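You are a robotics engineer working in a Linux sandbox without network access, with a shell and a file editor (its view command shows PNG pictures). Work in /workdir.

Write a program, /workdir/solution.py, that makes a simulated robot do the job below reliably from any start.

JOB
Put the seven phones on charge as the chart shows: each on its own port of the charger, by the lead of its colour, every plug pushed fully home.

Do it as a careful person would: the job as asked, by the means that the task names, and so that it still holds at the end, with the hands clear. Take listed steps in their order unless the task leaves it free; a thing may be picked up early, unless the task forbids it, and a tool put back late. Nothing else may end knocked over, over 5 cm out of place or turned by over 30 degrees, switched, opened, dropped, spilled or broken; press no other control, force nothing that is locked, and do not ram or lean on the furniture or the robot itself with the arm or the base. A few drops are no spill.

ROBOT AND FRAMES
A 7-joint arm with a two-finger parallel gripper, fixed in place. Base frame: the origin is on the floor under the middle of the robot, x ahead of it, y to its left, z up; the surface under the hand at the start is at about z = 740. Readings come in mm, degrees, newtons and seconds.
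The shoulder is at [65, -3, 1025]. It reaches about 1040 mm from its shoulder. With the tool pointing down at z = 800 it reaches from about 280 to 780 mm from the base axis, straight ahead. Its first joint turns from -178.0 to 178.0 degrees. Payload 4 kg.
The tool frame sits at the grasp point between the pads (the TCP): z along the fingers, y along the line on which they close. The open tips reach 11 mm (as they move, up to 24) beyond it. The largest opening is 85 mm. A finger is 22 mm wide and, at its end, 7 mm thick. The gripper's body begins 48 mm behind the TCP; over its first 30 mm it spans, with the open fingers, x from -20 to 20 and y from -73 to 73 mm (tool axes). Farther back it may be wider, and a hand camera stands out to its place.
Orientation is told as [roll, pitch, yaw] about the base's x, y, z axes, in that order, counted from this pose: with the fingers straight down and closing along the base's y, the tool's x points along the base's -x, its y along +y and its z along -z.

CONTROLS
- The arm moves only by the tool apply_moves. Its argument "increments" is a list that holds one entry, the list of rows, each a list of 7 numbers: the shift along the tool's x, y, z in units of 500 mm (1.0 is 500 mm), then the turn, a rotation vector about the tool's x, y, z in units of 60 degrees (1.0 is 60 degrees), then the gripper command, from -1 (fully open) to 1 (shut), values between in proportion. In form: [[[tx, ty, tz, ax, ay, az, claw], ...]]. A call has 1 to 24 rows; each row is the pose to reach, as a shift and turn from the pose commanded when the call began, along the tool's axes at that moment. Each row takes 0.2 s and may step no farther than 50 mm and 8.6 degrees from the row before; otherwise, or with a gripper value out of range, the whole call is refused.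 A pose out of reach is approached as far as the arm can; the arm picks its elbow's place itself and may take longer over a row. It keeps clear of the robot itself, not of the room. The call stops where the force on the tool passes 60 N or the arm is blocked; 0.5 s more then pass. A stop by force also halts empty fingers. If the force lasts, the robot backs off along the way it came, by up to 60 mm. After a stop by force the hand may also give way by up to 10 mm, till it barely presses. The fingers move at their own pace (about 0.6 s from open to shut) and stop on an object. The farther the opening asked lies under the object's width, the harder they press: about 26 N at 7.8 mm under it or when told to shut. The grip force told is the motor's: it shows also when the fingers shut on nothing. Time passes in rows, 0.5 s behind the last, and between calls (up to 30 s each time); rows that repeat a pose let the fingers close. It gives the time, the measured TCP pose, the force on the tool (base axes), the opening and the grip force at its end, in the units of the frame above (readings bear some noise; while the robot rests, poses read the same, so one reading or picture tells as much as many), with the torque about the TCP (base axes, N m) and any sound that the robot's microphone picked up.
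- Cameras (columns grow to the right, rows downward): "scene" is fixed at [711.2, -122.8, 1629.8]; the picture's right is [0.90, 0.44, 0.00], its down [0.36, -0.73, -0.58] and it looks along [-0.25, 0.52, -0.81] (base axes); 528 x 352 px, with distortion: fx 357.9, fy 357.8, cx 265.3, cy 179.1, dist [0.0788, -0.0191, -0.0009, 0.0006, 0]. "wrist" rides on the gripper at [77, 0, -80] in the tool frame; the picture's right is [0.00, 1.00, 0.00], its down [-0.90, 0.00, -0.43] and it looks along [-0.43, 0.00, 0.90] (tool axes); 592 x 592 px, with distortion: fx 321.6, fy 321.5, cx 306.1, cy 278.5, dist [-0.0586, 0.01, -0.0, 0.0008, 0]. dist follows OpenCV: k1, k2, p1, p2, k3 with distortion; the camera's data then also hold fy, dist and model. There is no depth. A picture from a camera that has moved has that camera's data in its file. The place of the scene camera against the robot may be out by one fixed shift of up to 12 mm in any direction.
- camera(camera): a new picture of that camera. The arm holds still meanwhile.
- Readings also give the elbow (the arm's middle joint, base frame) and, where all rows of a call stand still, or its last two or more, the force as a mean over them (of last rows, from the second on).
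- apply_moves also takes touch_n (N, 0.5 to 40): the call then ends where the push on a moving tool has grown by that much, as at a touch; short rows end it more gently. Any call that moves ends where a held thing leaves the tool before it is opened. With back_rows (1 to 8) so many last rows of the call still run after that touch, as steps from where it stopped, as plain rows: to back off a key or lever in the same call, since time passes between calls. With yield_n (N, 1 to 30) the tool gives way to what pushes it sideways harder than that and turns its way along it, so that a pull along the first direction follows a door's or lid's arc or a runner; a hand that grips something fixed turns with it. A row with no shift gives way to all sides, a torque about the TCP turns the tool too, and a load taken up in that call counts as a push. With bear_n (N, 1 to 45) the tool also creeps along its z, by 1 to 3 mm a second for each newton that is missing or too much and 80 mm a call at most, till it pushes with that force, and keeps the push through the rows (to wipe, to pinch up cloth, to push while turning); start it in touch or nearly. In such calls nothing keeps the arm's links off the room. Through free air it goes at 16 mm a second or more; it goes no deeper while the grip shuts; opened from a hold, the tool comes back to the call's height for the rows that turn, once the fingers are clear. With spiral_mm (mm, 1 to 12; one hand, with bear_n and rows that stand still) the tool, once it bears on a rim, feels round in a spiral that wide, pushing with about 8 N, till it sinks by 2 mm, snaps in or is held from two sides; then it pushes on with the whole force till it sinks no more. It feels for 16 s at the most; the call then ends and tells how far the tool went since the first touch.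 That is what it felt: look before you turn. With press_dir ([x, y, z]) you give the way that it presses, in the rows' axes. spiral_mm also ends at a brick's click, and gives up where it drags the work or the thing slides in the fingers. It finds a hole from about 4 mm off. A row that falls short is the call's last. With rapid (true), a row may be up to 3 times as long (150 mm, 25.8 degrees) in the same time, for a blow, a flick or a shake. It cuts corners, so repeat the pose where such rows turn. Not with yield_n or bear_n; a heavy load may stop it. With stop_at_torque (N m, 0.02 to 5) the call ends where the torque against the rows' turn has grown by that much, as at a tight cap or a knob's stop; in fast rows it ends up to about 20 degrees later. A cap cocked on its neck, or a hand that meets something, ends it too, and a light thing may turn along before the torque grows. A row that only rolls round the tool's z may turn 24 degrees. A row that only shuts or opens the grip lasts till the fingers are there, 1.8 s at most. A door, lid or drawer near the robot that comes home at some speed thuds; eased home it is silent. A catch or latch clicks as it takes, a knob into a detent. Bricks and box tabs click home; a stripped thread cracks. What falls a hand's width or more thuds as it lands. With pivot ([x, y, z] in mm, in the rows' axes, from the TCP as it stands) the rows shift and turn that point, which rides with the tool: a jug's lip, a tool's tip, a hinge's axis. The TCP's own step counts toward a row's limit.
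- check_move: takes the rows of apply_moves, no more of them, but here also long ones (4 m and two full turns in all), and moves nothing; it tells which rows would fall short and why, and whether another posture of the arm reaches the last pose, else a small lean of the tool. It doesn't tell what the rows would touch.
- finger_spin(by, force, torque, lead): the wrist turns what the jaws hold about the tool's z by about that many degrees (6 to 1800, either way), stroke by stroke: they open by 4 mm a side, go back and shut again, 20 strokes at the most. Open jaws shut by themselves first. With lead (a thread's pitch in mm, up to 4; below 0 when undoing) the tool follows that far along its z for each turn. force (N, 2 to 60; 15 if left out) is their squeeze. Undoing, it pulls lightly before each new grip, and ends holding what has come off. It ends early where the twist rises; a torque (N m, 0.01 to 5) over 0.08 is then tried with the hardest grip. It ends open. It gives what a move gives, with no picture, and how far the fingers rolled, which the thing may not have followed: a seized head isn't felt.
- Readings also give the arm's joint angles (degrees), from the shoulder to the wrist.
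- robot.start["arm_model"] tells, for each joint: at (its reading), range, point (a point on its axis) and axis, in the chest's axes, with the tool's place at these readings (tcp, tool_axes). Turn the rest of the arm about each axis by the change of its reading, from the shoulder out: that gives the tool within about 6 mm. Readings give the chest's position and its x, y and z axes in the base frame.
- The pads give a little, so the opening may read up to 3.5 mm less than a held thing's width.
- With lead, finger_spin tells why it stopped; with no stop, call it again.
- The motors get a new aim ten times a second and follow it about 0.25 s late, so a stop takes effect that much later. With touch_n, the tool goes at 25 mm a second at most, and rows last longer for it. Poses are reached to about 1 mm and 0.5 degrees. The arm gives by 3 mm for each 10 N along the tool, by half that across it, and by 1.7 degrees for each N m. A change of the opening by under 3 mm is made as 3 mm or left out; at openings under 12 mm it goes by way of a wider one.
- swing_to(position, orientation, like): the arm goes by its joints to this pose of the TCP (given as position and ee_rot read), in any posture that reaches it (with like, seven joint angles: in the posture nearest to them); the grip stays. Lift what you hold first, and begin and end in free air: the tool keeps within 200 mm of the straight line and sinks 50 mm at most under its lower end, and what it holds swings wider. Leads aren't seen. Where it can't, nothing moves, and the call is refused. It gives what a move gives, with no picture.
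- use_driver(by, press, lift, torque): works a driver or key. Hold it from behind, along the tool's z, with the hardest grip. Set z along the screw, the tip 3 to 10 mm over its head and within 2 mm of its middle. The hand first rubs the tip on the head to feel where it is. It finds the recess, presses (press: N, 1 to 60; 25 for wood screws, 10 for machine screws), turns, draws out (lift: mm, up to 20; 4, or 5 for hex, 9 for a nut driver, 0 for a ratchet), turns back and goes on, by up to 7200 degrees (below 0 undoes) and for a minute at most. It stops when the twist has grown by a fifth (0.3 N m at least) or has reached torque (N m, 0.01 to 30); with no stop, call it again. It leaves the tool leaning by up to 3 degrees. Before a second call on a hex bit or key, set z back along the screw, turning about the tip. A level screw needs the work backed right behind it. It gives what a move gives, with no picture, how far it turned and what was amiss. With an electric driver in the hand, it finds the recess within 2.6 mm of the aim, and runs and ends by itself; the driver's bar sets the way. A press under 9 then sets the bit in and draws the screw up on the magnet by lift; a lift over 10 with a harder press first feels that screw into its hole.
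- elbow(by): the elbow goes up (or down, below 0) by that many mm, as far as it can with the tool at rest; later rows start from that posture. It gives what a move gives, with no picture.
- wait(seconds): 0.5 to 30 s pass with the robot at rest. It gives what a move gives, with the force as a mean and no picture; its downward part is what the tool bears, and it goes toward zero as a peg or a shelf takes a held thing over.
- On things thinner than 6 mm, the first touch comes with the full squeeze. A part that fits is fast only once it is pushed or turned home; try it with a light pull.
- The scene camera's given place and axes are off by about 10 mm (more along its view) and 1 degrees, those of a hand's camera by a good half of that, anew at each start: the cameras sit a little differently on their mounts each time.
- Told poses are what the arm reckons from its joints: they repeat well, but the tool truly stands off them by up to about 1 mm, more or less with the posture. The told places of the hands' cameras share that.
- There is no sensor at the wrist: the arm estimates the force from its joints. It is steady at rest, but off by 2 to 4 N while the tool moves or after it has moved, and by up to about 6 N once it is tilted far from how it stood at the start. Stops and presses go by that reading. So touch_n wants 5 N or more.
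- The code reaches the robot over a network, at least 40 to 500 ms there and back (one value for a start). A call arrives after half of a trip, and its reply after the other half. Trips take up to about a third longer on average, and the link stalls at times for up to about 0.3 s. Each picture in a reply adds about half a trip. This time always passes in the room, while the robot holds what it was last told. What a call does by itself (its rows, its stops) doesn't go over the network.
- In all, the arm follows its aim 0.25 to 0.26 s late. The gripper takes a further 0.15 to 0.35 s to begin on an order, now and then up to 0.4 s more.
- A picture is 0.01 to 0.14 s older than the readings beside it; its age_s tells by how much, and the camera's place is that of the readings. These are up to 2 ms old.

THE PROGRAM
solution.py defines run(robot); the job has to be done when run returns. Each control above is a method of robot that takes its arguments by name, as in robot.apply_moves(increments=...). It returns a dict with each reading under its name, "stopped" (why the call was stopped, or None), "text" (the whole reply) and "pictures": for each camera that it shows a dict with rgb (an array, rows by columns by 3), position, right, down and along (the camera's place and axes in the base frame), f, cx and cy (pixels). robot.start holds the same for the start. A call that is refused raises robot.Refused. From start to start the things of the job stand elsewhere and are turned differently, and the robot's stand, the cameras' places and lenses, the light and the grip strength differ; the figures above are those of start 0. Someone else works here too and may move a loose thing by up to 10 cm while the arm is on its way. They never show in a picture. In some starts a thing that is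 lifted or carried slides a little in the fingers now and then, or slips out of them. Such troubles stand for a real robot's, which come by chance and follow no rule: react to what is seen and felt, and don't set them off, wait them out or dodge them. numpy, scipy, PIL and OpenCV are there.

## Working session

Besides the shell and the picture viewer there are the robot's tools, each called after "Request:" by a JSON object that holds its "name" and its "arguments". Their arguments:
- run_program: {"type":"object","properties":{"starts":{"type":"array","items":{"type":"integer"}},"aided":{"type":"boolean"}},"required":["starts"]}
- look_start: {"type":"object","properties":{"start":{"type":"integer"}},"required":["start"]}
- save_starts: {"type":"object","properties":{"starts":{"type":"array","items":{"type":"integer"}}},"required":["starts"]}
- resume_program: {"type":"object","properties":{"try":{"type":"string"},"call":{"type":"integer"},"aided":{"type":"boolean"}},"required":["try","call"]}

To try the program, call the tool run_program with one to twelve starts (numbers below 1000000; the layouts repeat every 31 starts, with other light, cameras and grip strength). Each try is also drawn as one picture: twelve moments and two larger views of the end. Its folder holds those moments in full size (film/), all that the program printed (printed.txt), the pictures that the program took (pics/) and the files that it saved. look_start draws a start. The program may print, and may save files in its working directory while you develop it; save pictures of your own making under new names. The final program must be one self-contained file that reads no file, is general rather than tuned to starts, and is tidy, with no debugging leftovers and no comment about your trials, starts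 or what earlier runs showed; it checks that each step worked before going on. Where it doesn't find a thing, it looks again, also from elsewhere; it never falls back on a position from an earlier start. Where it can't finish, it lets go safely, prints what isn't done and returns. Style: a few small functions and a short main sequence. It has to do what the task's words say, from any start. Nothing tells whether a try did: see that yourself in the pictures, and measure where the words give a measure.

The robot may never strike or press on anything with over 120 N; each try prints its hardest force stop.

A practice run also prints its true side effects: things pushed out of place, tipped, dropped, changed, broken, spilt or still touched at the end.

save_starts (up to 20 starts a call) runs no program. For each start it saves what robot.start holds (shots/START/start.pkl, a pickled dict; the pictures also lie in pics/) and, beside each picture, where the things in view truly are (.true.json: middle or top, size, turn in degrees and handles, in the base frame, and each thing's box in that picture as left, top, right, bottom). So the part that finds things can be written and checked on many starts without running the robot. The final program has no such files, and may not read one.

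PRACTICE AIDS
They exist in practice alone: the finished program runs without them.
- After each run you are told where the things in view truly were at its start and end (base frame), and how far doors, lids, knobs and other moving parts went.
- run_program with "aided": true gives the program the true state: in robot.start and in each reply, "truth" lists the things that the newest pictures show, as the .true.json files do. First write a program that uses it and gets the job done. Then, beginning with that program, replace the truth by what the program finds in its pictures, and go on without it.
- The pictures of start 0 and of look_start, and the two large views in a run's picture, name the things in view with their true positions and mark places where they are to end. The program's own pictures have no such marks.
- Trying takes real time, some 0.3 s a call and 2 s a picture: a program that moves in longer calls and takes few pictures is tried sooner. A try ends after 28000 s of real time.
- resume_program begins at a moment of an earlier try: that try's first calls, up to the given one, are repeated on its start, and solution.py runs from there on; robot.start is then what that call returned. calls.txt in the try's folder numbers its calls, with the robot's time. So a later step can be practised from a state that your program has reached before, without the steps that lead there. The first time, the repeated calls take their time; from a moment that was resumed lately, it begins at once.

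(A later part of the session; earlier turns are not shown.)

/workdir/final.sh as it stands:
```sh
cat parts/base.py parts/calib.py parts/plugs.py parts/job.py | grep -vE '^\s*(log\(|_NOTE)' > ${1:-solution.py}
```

```bash
cd /workdir && sh final.sh /tmp/fin.py && sed -n 330,680p /tmp/fin.py
```

```text
    if colour not in TINTS:
        cool, light = tint[..., 2] - tint[..., 0], ratio[..., :2].min(2)
        share = np.clip(cool / 0.2 - 0.2, 0, 1) * np.clip(4 - 5 * cool, 0, 1) * np.clip(3 - 15 * tint[..., 1], 0, 1)
        share *= np.clip(light / 0.25 - 2.8 if colour == "white" else 3.2 - light / 0.2, 0, 1)
        if colour == "black":
            share = np.clip(4 * cv2.GaussianBlur(share, (0, 0), 1.4), 0, 1) * np.clip((0.8 - light) / 0.42, 0, 1)
    else:
        wanted = np.array(TINTS[colour])
        along = tint @ wanted / (wanted @ wanted)
        aside = np.linalg.norm(tint - along[..., None] * wanted, axis=2) / np.linalg.norm(wanted)
        share = np.clip(along / 0.6 - 0.25, 0, 1) * np.clip(2.5 - aside / (0.04 + 0.1 * np.abs(along)), 0, 1)
    return share.astype(np.float32)


def plug_match(view, share, end, centres, axes, gap):
    """How well a plug's outline at each pose (body centres, axes) parts the colour from its surroundings."""
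    length, width, _ = KINDS[end.kind]
    lowest = 2.5 if end.colour == "white" else -3
    edges = [(x * length, s * width / 2, 0, s) for x in np.linspace(-0.42, 0.42, 8) for s in (-1, 1)]
    edges += [(length / 2, y * width, 1, 0) for y in np.linspace(-0.4, 0.4, 6)]
    edges += [(-length / 2, y * width, -1, 0) for y in (-0.42, -0.36, 0.36, 0.42)]
    edges = np.array(edges)
    camera = np.einsum("nij,ni->nj", axes, view.at - centres)
    facing = ((camera[:, None, :2] - edges[:, :2]) * edges[:, 2:]).sum(2) > 0
    rim = np.concatenate([np.broadcast_to(edges[:, :2], (*facing.shape, 2)), np.where(facing, lowest, 3.5)[..., None]], 2)
    outward = np.c_[edges[:, 2:], np.zeros(len(edges))] * gap
    stub = np.array([(length / 2 + x, 0, 0) for x in (6, 9, 12, 15)])

    def mean(points):
        return view.sample(share, centres[:, None] + points @ axes.transpose(0, 2, 1)).mean(1)

    return mean(rim - outward) - mean(rim + outward) + 0.3 * (mean(-stub) - mean(stub))


def fit_lying(view, share, end, x, y):
    """The best (score, x, y, yaw) of a plug that lies on the table near x, y."""
    best, blur = (x, y, 0), max(1, np.linalg.norm(view.at - [x, y, TABLE]) / 220)
    for span, step, gap in (((7.5, 7.5, 180), (2.5, 2.5, 15), 2.5), ((3, 3, 12), (1, 1, 3), 1.5),
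                            ((1, 1, 4), (0.25, 0.25, 1), blur)):
        poses = lattice(best, span, step)
        axes = Rotation.from_euler("z", poses[:, 2:], degrees=True).as_matrix()
        scores = plug_match(view, share, end, np.c_[poses[:, :2], np.full(len(poses), TABLE + 4.5)], axes, gap)
        best = poses[scores.argmax()]
    return scores.max(), *best


def table_grid(view, station):
    """Base points 1 mm apart on the table round the station's front, and which of them are in sight."""
    grid = lattice((-115, 40, 4.5), (180, 600, 0), (1, 1, 1))
    free = (grid[:, 0] < -10) | (np.abs(grid[:, 1] - 41) > 420)
    points = place(station, grid).reshape(1201, 361, 3)
    return points, view.sees(points) & free.reshape(1201, 361)


def table_colour(view, station):
    points, seen = table_grid(view, station)
    return np.median(view.sample(view.rgb, points)[seen], 0)


def find_plugs(view, station, colour):
    """What looks like this lead's plugs on the table near the camera."""
    points, seen = table_grid(view, station)
    share = colour_share(view, table_colour(view, station), colour)
    near = np.linalg.norm(points - view.at, axis=2) < view.at[2] - TABLE + 170
    mass = cv2.GaussianBlur(view.sample(share, points) * (seen & near), (0, 0), 4)
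    found = []
    while mass.max() > 0.4 and len(found) < 8:
        point = points.reshape(-1, 3)[mass.argmax()]
        mass[np.linalg.norm(points - point, axis=2) < 18] = 0
        fits = {kind: fit_lying(view, share, End(colour, kind), *point[:2]) for kind in ("wide", PHONE_KIND[colour])}
        kind = max(fits, key=fits.get)
        score, x, y, yaw = fits[kind]
        wideness = fits["wide"][0] - fits[PHONE_KIND[colour]][0]
        found.append(Plug(End(colour, kind), np.array([x, y, TABLE + 4.5]), yaw, 0.0, score, wideness))
    return found


def cable_rise(views, shares, plug, behind):
    """How much higher than on a flat plug the cable runs so far behind the plug's middle."""
    axes, tries = turn(plug.yaw), lattice((0, 13), (5, 17), (0.25, 0.5))
    sight = (views[0].at - plug.at) @ axes / (views[0].at - plug.at)[2]
    middles = plug.at + (tries @ [[0, 1, 0], sight * [0.15, 1, 1]] - [behind, 0, 0]) @ axes.T
    marks = lattice((0, 0, 0), (3, 2.7, 0), (1.5, 1.8, 1))
    seen = sum(view.sample(share, middles[:, None] + marks @ axes.T) for view, share in zip(views, shares))
    scores = seen @ np.where(np.abs(marks[:, 1]) < 2, 1, -1) / len(marks)
    return tries[np.argmax(scores - 0.003 * np.abs(tries).sum(1)), 1]


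def fit_tilt(views, station, plug):
    """The plug's pose from the view that found it and one from aside: a raised cable may stand it on its nose."""
    shares = [colour_share(view, table_colour(view, station), plug.end.colour) for view in views]
    sight = (views[0].at - plug.at) / (views[0].at - plug.at)[2]
    cable, best = cable_rise(views, shares, plug, 27), (0, 0, 0, 5)
    for span, step, gap in (((4, 2, 9, 7), (1, 1, 3, 1), 1.5), ((1, 1, 3, 1), (0.5, 0.25, 1, 0.5), 0.8)):
        poses = lattice(best, span, step)
        angles = np.c_[plug.yaw + poses[:, 2], np.degrees(np.arctan2(cable - poses[:, 3], 27))]
        centres = plug.at + poses[:, :2] @ turn(plug.yaw)[:, :2].T + poses[:, 3:] * sight
        axes = Rotation.from_euler("ZY", angles, degrees=True).as_matrix()
        scores = np.mean([plug_match(view, share, plug.end, centres, axes, gap) for view, share in zip(views, shares)], 0)
        k = scores.argmax()
        best = poses[k]
    (yaw, pitch), (length, _, tip) = angles[k], KINDS[plug.end.kind]
    if scores[k] < 0.7 or (-7 < pitch < 4 and best[3] < 3.5):
        return plug
    feet = np.array([(-length / 2, 0, -4.5), (length / 2, 0, -4.5), (length / 2 + tip, 0, -2.2)])
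    rise = max(-(feet @ turn(0, pitch)[2]).min() - 4.5, best[3] - 1.8)
    return plug._replace(at=centres[k] + (rise - best[3]) * sight, yaw=yaw, pitch=pitch)


def socket_y(end):
    return (PORT_Y if end.kind == "wide" else BAY_Y)[COLOURS.index(end.colour)]


def socket(station, end):
    """Where the plug's body has its middle when the plug is home."""
    return spot(station, -KINDS[end.kind][0] / 2, socket_y(end), PORT_Z)


def fit_seated(view, station, end):
    """How well a plug shows at its socket, and how far (mm) it stands out from home."""
    shifts, axes = lattice((-5, 0, 0), (9, 2, 0), (0.25, 0.5, 1)), turn(station[2])
    share = colour_share(view, table_colour(view, station), end.colour)
    scores = plug_match(view, share, end, socket(station, end) + shifts @ axes.T, np.tile(axes, (len(shifts), 1, 1)), 1)
    return scores.max(), -shifts[scores.argmax(), 0]


def blank(view, image, points):
    """Clears the part of the image that these base points span."""
    cv2.fillConvexPoly(image, cv2.convexHull(view.project(points).round().astype(np.int32)), 0)


def cables_at(views, station, plug, points):
    """How much each point looks like cable in all the views, leaving out this plug and the station."""
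    length, width, _ = KINDS[plug.end.kind]
    hidden = place(station, lattice((40, local(station, plug.at)[1], 0), (48, 120, 0), (96, 240, 1)))[0]
    shares = []
    for view in views:
        table = table_colour(view, station)
        images = {colour: colour_share(view, table, colour) for colour in COLOURS}
        for centre, size in (((0, 0, 0), (length / 2 + 1.5, width / 2 + 1.5, 5)), ((-24, 0, 0), (16, 4, 4))):
            blank(view, images[plug.end.colour], plug.at + lattice(centre, size, size) @ turn(plug.yaw, plug.pitch).T)
        blank(view, images["black"], hidden)
        shares.append([np.where(view.sees(points), view.sample(image, points), 1) for image in images.values()])
    return np.min(shares, 0).max(0)


def lead_map(views, station, colour):
    """For each cell of the table grid: how much it looks like this lead, and what it costs to follow the lead there."""
    maps = []
    for view in views:
        points, seen = table_grid(view, station)
        flat = view.sample(view.rgb, points)
        contrast = np.linalg.norm(np.log((flat + 10.0) / (cv2.medianBlur(flat, 31) + 10.0)), axis=2) * seen
        share = view.sample(colour_share(view, table_colour(view, station), colour), points) * seen
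        cost = 0.003 + (1 - cv2.GaussianBlur(share, (0, 0), 0.7)) ** 3 * (0.1 + np.clip(1.5 - 5 * contrast, 0, 1))
        maps.append([np.linalg.norm(points - view.at, axis=2) + 1000 * ~seen, share, cost])
    maps = np.array(maps)
    return np.take_along_axis(maps, maps[:, :1].argmin(0)[None], 0)[0, 1:]


def follow(cost, start, goal):
    """The cheapest way (cell numbers) to a goal cell; start and goal give each cell's distance from them."""
    width, cost = cost.shape[1], cost.ravel()
    steps = {1: 1, width - 1: 1.4, width: 1, width + 1: 1.4}
    graph = diags([length * (cost[k:] + cost[:-k]) for k, length in steps.items()], list(steps), format="csr")
    total, before = dijkstra(graph, False, start.argmin(), True)
    way = [(total + 100 * goal.ravel()).argmin()]
    while before[way[-1]] >= 0:
        way.append(before[way[-1]])
    return way[::-1]


def cable_holds(view, station, plug):
    """Stretches of the plug's cable to take it by; the nearest and freest come first."""
    points, cost = table_grid(view, station)[0].reshape(-1, 3), lead_map([view], station, plug.end.colour)[1]
    distance = np.linalg.norm(points - plug.at, axis=1)
    way = follow(cost, distance, np.abs(distance - 110) > 1)
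    bother = cv2.blur(np.float32(cost < 0.6), (29, 29)).ravel() + distance / 600
    for k in sorted(range(32, len(way) - 7, 6), key=lambda k: bother[way[k]]):
        x, y, _ = points[way[k - 7]] - points[way[k + 7]]
        yield Plug(End(plug.end.colour, "cable"), points[way[k]] - 3 * UP, np.degrees(np.arctan2(y, x)), 0, 1, 0)


def covered_at(views, station, plugs, other):
    """The station x at which the other colour lies on top of the lead with these two plugs, or None."""
    points, _ = table_grid(views[0], station)
    share, cost = lead_map(views, station, plugs[0].end.colour)
    way = follow(cost, *(np.linalg.norm(points - plug.at, axis=2) for plug in plugs))
    cover = np.convolve((lead_map(views, station, other)[0] - share).ravel()[way], np.ones(3) / 3, "same")
    return local(station, points.reshape(-1, 3)[way[cover.argmax()]])[0] if cover.max() > 0.2 else None


# Looking round

def wound(yaw, at, side):
    """The yaw as the arm counts it with its last joint wound to this side."""
    return bearing(at) + wrap(yaw - bearing(at)) - (360 if side < 0 else 0)


def reachable(at, angles):
    wrist = at + 309.5 * turn(*angles)[:, 2]
    span = np.linalg.norm(wrist - SHOULDER)
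    swivel = np.degrees(np.arccos(np.clip((314 ** 2 + span ** 2 - 421 ** 2) / (628 * span), -1, 1)))
    return span < 724 and abs(angles[0] - bearing(wrist) + 180) < 172 + min(0.9 * swivel, 40)


def look_down(arm, target, distance, swing=12):
    """A picture of a place, from as steeply above as the arm reaches."""
    side = arm.side()
    for pitch in range(10, -45, -5):
        angles = (wound(bearing(target) - swing * side, target, side), pitch, 0)
        at = target - turn(*angles) @ DOWN @ (CAMERA_AT + distance * CAMERA_AXES[:, 2])
        if np.linalg.norm(at + 309.5 * turn(*angles)[:, 2] - SHOULDER) < 700:
            break
    return arm.look_at(target, distance, angles)


def table_views(arm, station, x=-110, shift=0):
    return [look_down(arm, spot(station, x, y + shift, 0), 320) for y in (420, 170, -80, -330)]


def station_guesses(arm):
    """Rough poses of the station: from the scene camera first, then from the hand camera all round."""
    anywhere = lattice((450, 200, 20), (450, 700, 90), (20, 20, 5))
    yield spot_station(View(arm.robot.start["pictures"]["scene"]), anywhere)[0]
    for heading in (45, 0, 90, -45):
        yield spot_station(look_down(arm, np.array([*(SHOULDER + turn(heading) @ [600, 0, 0])[:2], TABLE]), 480), anywhere)[0]


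def find_station(arm):
    """The station's pose (x, y, yaw) and views of the table before it; also calibrates the hand camera."""
    for station in station_guesses(arm):
        side = arm.side()
        for _ in range(3):
            guess, target = station, spot(station, -30, 30, 0)
            views = [arm.look_at(target, 430, (wound(station[2] - 15 * side, target, side), 0, 0))]
            station, score = spot_station(views[0], lattice(guess, (160, 160, 12), (10, 10, 3)))
            if np.linalg.norm(station - guess) < 60:
                break
        if score < 0.6:
            continue
        for target, distance, yaw, pitch, roll in (((-20, 60, 40), 220, -60, -10, 10), ((0, 0, 45), 170, -30, -25, 0),
                                                   ((0, 0, 45), 200, -5, -10, 15), ((0, -20, 45), 190, -15, -15, -10)):
            target = spot(station, *np.multiply(target, (1, side, 1)))
            views.append(arm.look_at(target, distance, (wound(station[2] + yaw * side, target, side), pitch, roll * side)))
        views += table_views(arm, station)
        arm.mount, support = fit_mount(views)
        station, score = fit_charger(views[1:5], station)
        if score > 0.2 and support > 30:
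            return station, views[5:]
    return None, []


def behind_seated(job, view, plug):
    """Whether what looks like a lying plug is a seated one in the line of sight."""
    sockets = [socket(job.station, end) - out * turn(job.station[2])[:, 0]
               for end in job.seated if end.colour == plug.end.colour for out in (0, 20 * (end.kind != "wide"))]
    sight = (plug.at - view.at) / np.linalg.norm(plug.at - view.at)
    return any(np.linalg.norm(np.cross(sight, at - view.at)) < 14 for at in sockets)


def note_plugs(job, views, colour):
    """Notes where the views show this lead's plugs lying; returns the ends that were seen."""
    found = [plug for view in views for plug in find_plugs(view, job.station, colour)
             if plug.score > 0.72 and not behind_seated(job, view, plug)]
    found.sort(key=lambda plug: -plug.score)
    found = [a for k, a in enumerate(found) if all(np.linalg.norm(a.at - b.at) > 14 for b in found[:k])]
    ends = [end for end in ENDS if end.colour == colour]
    loose = [end for end in ends if end not in job.seated]
    if len(found) > 1 and (len(loose) == 2 or found[1].score > 0.9):
        found = sorted(found[:2], key=lambda plug: plug.wideness)
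    else:
        ends = sorted(loose, key=lambda end: unlikeness(job, found[0], end))[:1] if found else []
    for end, plug in zip(ends, found):
        job.lying[end] = plug._replace(end=end)
        job.seated.discard(end)
    return ends


def unlikeness(job, plug, end):
    """How badly a plug that was seen fits this end's shape and last known place."""
    distance = np.linalg.norm(job.lying[end].at - plug.at) if end in job.lying else 60
    return min(distance, 60) / 200 + plug.wideness * (-1 if end.kind == "wide" else 1)


def survey(job, views=None):
    """Finds the plugs that are not home, if need be by looking again from other places."""
    job.lying.clear()
    for x, shift in ((-110, 0), (-170, 90), (-50, -90)):
        missing = {end.colour for end in ENDS if end not in job.seated and end not in job.lying}
        if not missing:
            return
        views = views or table_views(job.arm, job.station, x, shift)
        for colour in missing:
            note_plugs(job, views, colour)
        views = None


def check_sockets(job):
    """Looks at every socket and notes which plugs are in; returns how far each stands out from the row of sockets."""
    arm, station = job.arm, job.station
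    views = {y: look_down(arm, spot(station, 5, y, PORT_Z), 200) for y in (350, 186, -186, -300)}
    views[0] = look_down(arm, spot(station, -15, -50 * arm.side(), PORT_Z), 200, swing=90)
    outs = {}
    for end in ENDS:
        score, out = fit_seated(views[min(views, key=lambda aim: abs(aim - socket_y(end)))], station, end)
        if score > (0.3 if end.colour == "black" else 0.45):
            outs[end] = out
    job.seated.clear()
    job.seated.update(outs)
    slant = np.clip(np.median([out / socket_y(end) for end, out in outs.items() if end.kind != "wide"] or 0), -0.007, 0.007)
    return {end: out - slant * socket_y(end) for end, out in outs.items()}


# Planning grips

def lane(end):
    """The y of the plug's own strip of the table, over which no other lead hangs before the plug's turn."""
    y = BAY_Y[COLOURS.index(end.colour)]
    return y - np.sign(y) * (41 if abs(y) > 145 else 100) * (end.kind == "wide")


def tips(at, angles):
    return at - FINGER_TIP * turn(*angles)[:, 2]


def overhang(angles):
    """How far the fingertips' lowest corner lies under their middle."""
    return 11 * abs(np.sin(np.radians(angles[1]))) + 18 * abs(np.sin(np.radians(angles[2])))


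def grip_pose(plug, side, skew, pitch, roll):
    """A shallow grip across the plug's body, with the hand turned so much against the plug."""
    length, width, _ = KINDS[plug.end.kind]
    angles = np.array([wound(plug.yaw + skew, plug.at, side), plug.pitch + pitch, roll], float)
    at = plug.at + turn(plug.yaw, plug.pitch) @ [-4, 0, 0.3 if plug.end.kind == "wide" else -0.5]
    at[2] = max(at[2], TABLE + 1 + overhang(angles))
    return Grip(at + FINGER_TIP * turn(*angles)[:, 2], angles, width + 8 + length * abs(np.sin(np.radians(skew))), plug)


def carried(grip, at, yaw):
    """The hand's pose that brings the gripped plug level to a new place and yaw."""
    plug = grip.plug
    reach = (grip.at - plug.at) @ turn(plug.yaw, plug.pitch)
    return at + turn(yaw) @ reach, grip.angles + [wrap(yaw - plug.yaw), -plug.pitch, 0]


def hand_clear(station, at, angles, opening):
    """Whether the hand keeps off the charger, the racks and the phones."""
    parts = [(11, 7, -24), (8, 13, -17), (14, 20, 14), (14, 31, 28), (20, 13, 20), (20, 60, 48)]
    points = np.array([(a * x, b * (y + opening / 2), z) for x, y, z in parts for a in (-1, 1) for b in (-1, 1)])
```

```bash
cd /workdir && sh final.sh /tmp/fin2.py && sed -n 680,1100p /tmp/fin2.py
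```

```text
    points = np.array([(a * x, b * (y + opening / 2), z) for x, y, z in parts for a in (-1, 1) for b in (-1, 1)])
    x, y, z = local(station, at + points @ turn(*angles).T).T
    top = np.where(x > -2.5, np.where(np.abs(y) < 102, 71, 50), 32)
    return not np.any((x > -8) & (np.abs(y - 41) < 400) & (z < top))


def under_charger_plugs(job, at):
    """Whether fingers at this place would meet plugs that are seated in the charger."""
    gaps = [(at - socket(job.station, end)) @ turn(job.station[2]) for end in job.seated if end.kind == "wide"]
    return any(x > -42 and abs(y) < 38 and z < -12 for x, y, z in gaps)


def plan_grip(job, plug, target, ways):
    """The first of these ways (skew, pitch, roll) to grip the plug with which it can be taken to the target."""
    if under_charger_plugs(job, plug.at):
        return None
    for way, side in itertools.product(ways, (job.arm.side(), -job.arm.side())):
        grip = grip_pose(plug, side, *way)
        if (reachable(grip.at + 40 * UP, grip.angles) and reachable(*carried(grip, target, job.station[2]))
                and hand_clear(job.station, *grip[:3])):
            return grip
    return None


def plugging_grip(job, plug):
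    """A grip with which the plug can be pushed into its socket, or None."""
    ways = [(0, pitch, 0) for pitch in ([0] if plug.end.kind == "wide" else [0, -10, -15, -20, -25, -30])]
    return plan_grip(job, plug, socket(job.station, plug.end) + turn(job.station[2]) @ [12, 0, 10], ways)


def moving_grip(job, plug, rest):
    """Any grip with which the plug can be laid at this place, or None."""
    ways = itertools.product((0, 15, -15, 30, -30, 180), (0, -10, -20, -25, -30, -35), (0, 8, -8))
    ways = sorted(ways, key=lambda way: min(abs(way[0]), 40) + abs(way[1]) + 3 * abs(way[2]))
    return plan_grip(job, plug._replace(pitch=0), rest + 40 * UP, ways)


def resting_place(job, end, nearest):
    """A free place in the plug's lane, at this x or farther out, from which it can be plugged in."""
    for x in range(nearest, -230, -10):
        at = spot(job.station, x, lane(end), 4.5)
        free = all(np.linalg.norm(at - plug.at) > 35 for plug in job.lying.values() if plug.end != end)
        if free and plugging_grip(job, Plug(end, spot(job.station, x + 10, lane(end), 4.5), job.station[2], 0, 1, 0)):
            break
    return at


# Handling one plug

def settle(arm, at, within, **options):
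    """Moves, then takes up what the hand stayed short."""
    arm.move(at, **options)
    for _ in range(2):
        miss = at - arm.measured()
        if within < np.abs(miss).max() < 3:
            arm.move(arm.at + 0.6 * miss)


def hover(arm, at, angles, opening=85):
    """Goes above a pose; the last joint is wound round in the open."""
    over = at + 70 * UP
    while not reachable(over, angles) and np.linalg.norm(over - at) < 150:
        over = over - 10 * turn(bearing(over))[:, 0]
    if abs(angles[0] - arm.angles[0]) > 100:
        middle = (over + arm.at) / 2
        middle = middle + turn(bearing(middle))[:, 0] * min(0, 520 - np.linalg.norm((middle - SHOULDER)[:2]))
        middle[2] = TABLE + 190
        arm.move(middle, (arm.angles[0], 0, 0))
        arm.move(middle, (angles[0], 0, 0))
    arm.move(over, angles, opening=opening, hold=1)


def look_from_aside(arm, grip):
    across = turn(grip.plug.yaw)[:, 1]
    hover(arm, grip.at - 70 * np.copysign(1, across @ (grip.at - SHOULDER)) * across, grip.angles)
    return arm.look()


def way_in(job, views, grip):
    """The shift from the grip at which the shut fingers can come down without meeting a hanging cable.

    They come down before such a cable if they can: from behind they would push it onto the plug's nose.
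    """
    axes, grid = turn(grip.angles[0]), lattice((0, 0, 21.5), (44, 38, 12.5), (1, 1, 5)).reshape(77, 89 * 6, 3)
    cables = cables_at(views, job.station, grip.plug, tips(*grip[:2]) + grid @ axes.T).reshape(77, 89, 6).max(2)
    cables = cv2.blur(cables.astype(np.float32), (27, 19))
    shifts = [(x, y, 0) for x in range(-30, 31, 5) for y in range(-28, 29, 4)
              if hand_clear(job.station, grip.at + axes @ (x, y, 0), grip.angles, 0)]

    def cost(shift):
        x, y, _ = shift
        on_nose = grip.plug.end.kind != "wide" and cables[38, 44 + x:60].max(initial=0) > 0.2
        return max(cables[38 + y, 44 + x], 0.06) + 0.001 * np.hypot(x, y) + 0.05 * on_nose

    best = min(shifts, key=cost)
    return axes @ best


def holds(arm):
    return arm.reply["gripper_width"] > 8


def let_go(arm, opening):
    arm.move(opening=opening, hold=2)
    arm.move([*arm.at[:2], TABLE + 105], step=12)


def come_down(job, grip, over):
    """Lowers the open fingers round the plug; if a neighbour is in the way, they come down further along and plough in."""
    arm = job.arm
    for along in (0, -38, 32, -58):
        shift = along * turn(grip.angles[0])[:, 0]
        if hand_clear(job.station, grip.at + shift, grip.angles, grip.opening):
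            arm.move(over + shift, opening=grip.opening, step=6)
            arm.move(grip.at + shift, step=4, touch_n=8)
            if (arm.measured() - grip.at)[2] < 2:
                settle(arm, grip.at, 0.8, step=4, touch_n=8)
                break
            arm.move(over + shift)
    return np.linalg.norm(arm.measured() - grip.at) < 3


def pick(job, grip, aside):
    """Comes down shut beside any cable over the plug, brushes it away and takes the plug. Returns the grip or None."""
    arm, plug = job.arm, grip.plug
    over = grip.at + UP * (7.5 + overhang(grip.angles - [0, plug.pitch, 0]))
    hover(arm, grip.at + aside, grip.angles, opening=0)
    arm.move(over + aside + 35 * UP, step=20)
    arm.move(over + aside, step=7, touch_n=10)
    if aside.any():
        arm.move(over, step=5, touch_n=10)
    if come_down(job, grip, over):
        arm.move(opening=0, hold=3)
        if plug.end.kind == "cable" or -1.2 < arm.reply["gripper_width"] - KINDS[plug.end.kind][1] < 1.6:
            return grip._replace(at=arm.measured())
    let_go(arm, grip.opening)
    return None


def set_down(job, grip, rest):
    """Lays the held plug at its resting place. Returns whether it was still held there."""
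    arm = job.arm
    at, angles = carried(grip, rest, job.station[2])
    if holds(arm) and arm.move(at + 55 * UP, angles, step=20):
        arm.move(at + 0.5 * UP, step=6, touch_n=8)
    held = holds(arm)
    at = np.array([*tips(arm.at, arm.angles)[:2], rest[2]])
    job.lying[grip.plug.end] = grip.plug._replace(at=at, yaw=job.station[2], pitch=0)
    let_go(arm, grip.opening)
    return held


def draw_back(job, views, plug):
    """Drags a plug that the fingers can't get at into the open, by its cable."""
    for cable in cable_holds(views[0], job.station, plug):
        (x, y, z), length = local(job.station, cable.at), np.linalg.norm(cable.at - plug.at)
        rest = spot(job.station, min(x - 35, -80 - length), y, z + 3)
        grip = moving_grip(job, cable, rest)
        if grip:
            grip = pick(job, grip, way_in(job, views, grip))
            if grip:
                job.arm.move(*carried(grip, rest, job.station[2]), step=6, touch_n=12)
                let_go(job.arm, grip.opening)
                job.lying[plug.end] = plug._replace(at=rest + length * turn(job.station[2])[:, 0], yaw=job.station[2])
            return


def hemmed_in(job, plug):
    """Whether another plug lies where the fingers have to go."""
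    gaps = [(other.at - plug.at) @ turn(plug.yaw) for other in job.lying.values() if other.end != plug.end]
    return any(-26 < x < 17 and abs(y) < 21 for x, y, _ in gaps)


def push(arm, way, distance):
    """Pushes firmly, then takes the load off the plug."""
    arm.move(arm.at + way * distance, step=2, touch_n=25)
    arm.move(arm.at + way * ((arm.measured() - arm.at) @ way + 1), step=5)


def insert(job, grip):
    """Takes the held plug to its socket, feels for the opening and pushes it home. Returns whether it snapped in."""
    arm, axes, (_, width, tip) = job.arm, turn(job.station[2]), KINDS[grip.plug.end.kind]
    home, angles = carried(grip, socket(job.station, grip.plug.end), job.station[2])
    before = home + axes @ [-tip - 14, 0, 1]
    if not (arm.move(before + 21 * UP, angles, step=20) and holds(arm)):
        return False
    arm.move(before, step=5, touch_n=8)
    arm.look()
    snaps = arm.snaps
    aims = [(0, -0.5), (0, -2), (0, 1), (0, 2.5), (1.3, -0.5), (-1.3, -0.5), (0, -0.5)]
    for number, (y, z) in enumerate(aims, 1):
        settle(arm, home + axes @ [-tip - 2, y, z], 0.6, step=3, touch_n=8)
        entered = holds(arm) and arm.move(arm.at + 6.5 * axes[:, 0], step=0.5, touch_n=8)
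        if entered or (number == len(aims) and holds(arm)):
            push(arm, axes[:, 0], tip + 10)
        if arm.snaps > snaps:
            let_go(arm, width + 5)
            return True
        if not holds(arm):
            return False
        arm.move(home + axes @ [-tip - 5, y, z], step=3)
    arm.move(before, step=3)
    arm.move(before + 21 * UP, step=10)
    return False


def press_home(job, end, out, snapped):
    """Takes a plug that hangs at its socket and pushes it in; one that has never snapped in is laid down again."""
    arm, way = job.arm, turn(job.station[2])[:, 0]
    grip = plugging_grip(job, Plug(end, socket(job.station, end) - out * way, job.station[2], 0, 1, 0))
    grip = grip and pick(job, grip._replace(opening=grip.opening - 3), np.zeros(3))
    if grip:
        snaps = arm.snaps
        push(arm, way, out + 14)
        if snapped or arm.snaps > snaps:
            job.seated.add(end)
            let_go(arm, grip.opening)
        else:
            job.seated.discard(end)
            arm.move(grip.at - 25 * way, step=3)
            arm.move(arm.at + 21 * UP, step=10)
            set_down(job, grip, resting_place(job, end, -75))


def look_closely(job, end, rest):
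    """Looks at a plug from above till it lies as expected. Returns that view and one from aside, or None."""
    for _ in range(4):
        plug = job.lying.get(end)
        if not plug:
            break
        grip = (plugging_grip(job, plug) or moving_grip(job, plug, rest)
                or grip_pose(plug._replace(yaw=job.station[2]), job.arm.side(), 0, -20, 0))
        hover(job.arm, *grip[:2])
        view = job.arm.look()
        if end not in note_plugs(job, [view], end.colour):
            survey(job)
        elif np.linalg.norm(plug.at - job.lying[end].at) < 25 and abs(wrap(plug.yaw - job.lying[end].yaw)) < 35:
            return [view, look_from_aside(job.arm, grip)]
    return None


def bring(job, end, to_socket=False, goal=None):
    """Takes a plug to its socket, to a goal on the table or else to its lane; looks at it afresh before each try."""
    arm, misses, drawn = job.arm, 0, False
    for nearest in (-55, -75, -95) * 2:
        rest = resting_place(job, end, nearest) if goal is None else goal
        views = look_closely(job, end, rest)
        if not views:
            return
        plug = fit_tilt(views, job.station, job.lying[end])
        straight = to_socket and plugging_grip(job, plug)
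        grip = straight or moving_grip(job, plug, rest)
        if not grip or misses == 2 or (hemmed_in(job, plug) and not drawn):
            draw_back(job, views, job.lying[end])
            misses, drawn = 0, True
            continue
        grip = pick(job, grip, way_in(job, views, grip))
        if not grip:
            misses += 1
            continue
        arm.move(arm.at + 55 * UP, step=15)
        if straight and holds(arm) and insert(job, grip):
            job.seated.add(end)
            del job.lying[end]
            return
        if set_down(job, grip, rest) and not to_socket:
            return


# The job

def in_lane(job, plug):
    x, y, _ = (plug.at - resting_place(job, plug.end, -55)) @ turn(job.station[2])
    return x > -25 and abs(y) < 12 and abs(wrap(plug.yaw - job.station[2])) < 30 and plugging_grip(job, plug)


def spread_out(job):
    """Lays the plugs in their lanes, in an order in which no lead crosses a lying plug."""
    def rank(end):
        leftward = local(job.station, job.lying[end].at)[1] < lane(end)
        return (0, -lane(end)) if leftward else (1, lane(end))

    for _ in range(2):
        strays = [end for end, plug in job.lying.items() if not in_lane(job, plug)]
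        for end in sorted(strays, key=rank):
            bring(job, end)
        if strays:
            survey(job)


def hooked(job, pair):
    """If the leads of these neighbouring plugs hook each other: the plugs, the one whose cable is on top first."""
    leads = [sorted((plug for plug in job.lying.values() if plug.end.colour == end.colour), key=lambda plug: plug.end != end)
             for end in pair]
    if min(map(len, leads)) < 2:
        return None
    middle = (lane(pair[0]) + lane(pair[1])) / 2
    aims = ((-50, 2 * lane(pair[0]) - middle), (-140, middle), (-50, 2 * lane(pair[1]) - middle))
    views = [look_down(job.arm, spot(job.station, x, y, 0), 230) for x, y in aims]
    spots = [covered_at(views, job.station, lead, other.colour) for lead, other in zip(leads, pair[::-1])]
    return None if None in spots else pair if spots[0] < spots[1] else pair[::-1]


def unhook(job):
    """Where two leads hook each other, winds their neighbouring plugs once round each other the opposite way."""
    for pair in NEIGHBOURS:
        for _ in range(2):
            order = hooked(job, pair)
            if not order:
                break
            top, under = order
            x, gap = local(job.station, job.lying[under].at)[0], lane(under) - lane(top)
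            for end, back, across in ((top, 38, 1.5), (under, 0, 0), (top, 38, 0.5), (under, 0, 1), (top, 0, 0)):
                bring(job, end, goal=spot(job.station, x - back, lane(top) + across * gap, 4.5))
            survey(job)
            spread_out(job)


def plug_in(job):
    """Fills the outermost phones, the charger from the middle outward, then the phones from the outside inward."""
    for end in (ENDS[0], ENDS[-2]):
        bring(job, end, True)
    for end in sorted((end for end in job.lying if end.kind == "wide"), key=lambda end: (lane(end) < 0, abs(lane(end)))):
        bring(job, end, True)
    survey(job)
    for end in sorted((end for end in job.lying if end.kind != "wide"), key=lambda end: (lane(end) > 0, -abs(lane(end)))):
        bring(job, end, True)


def make_good(job):
    """Checks every socket and puts right what is not home; returns the ends that still are not."""
    for rounds_left in (3, 2, 1, 0):
        snapped, outs = set(job.seated), check_sockets(job)
        left = [end for end in ENDS if outs.get(end, np.inf) > 2]
        if not (left and rounds_left):
            return left
        survey(job)
        for end in left:
            if end not in job.lying:
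                press_home(job, end, outs.get(end, 4), end in snapped)
        plug_in(job)


def charge_phones(arm):
    station, views = find_station(arm)
    if station is None:
        print("Not done: the charger was not found, so no phone is on charge.")
        return
    job = Job(arm, station, {}, set())
    survey(job, views)
    spread_out(job)
    unhook(job)
    plug_in(job)
    for end in make_good(job):
        print(f"Not done: the {end.kind} {end.colour} plug is not home.")


def run(robot):
    arm = Arm(robot)
    try:
        charge_phones(arm)
    except robot.Refused as refusal:
        arm.sync()
        let_go(arm, 24)
        print(f"Not done: a move was refused before all plugs were seen home ({refusal}).")
```

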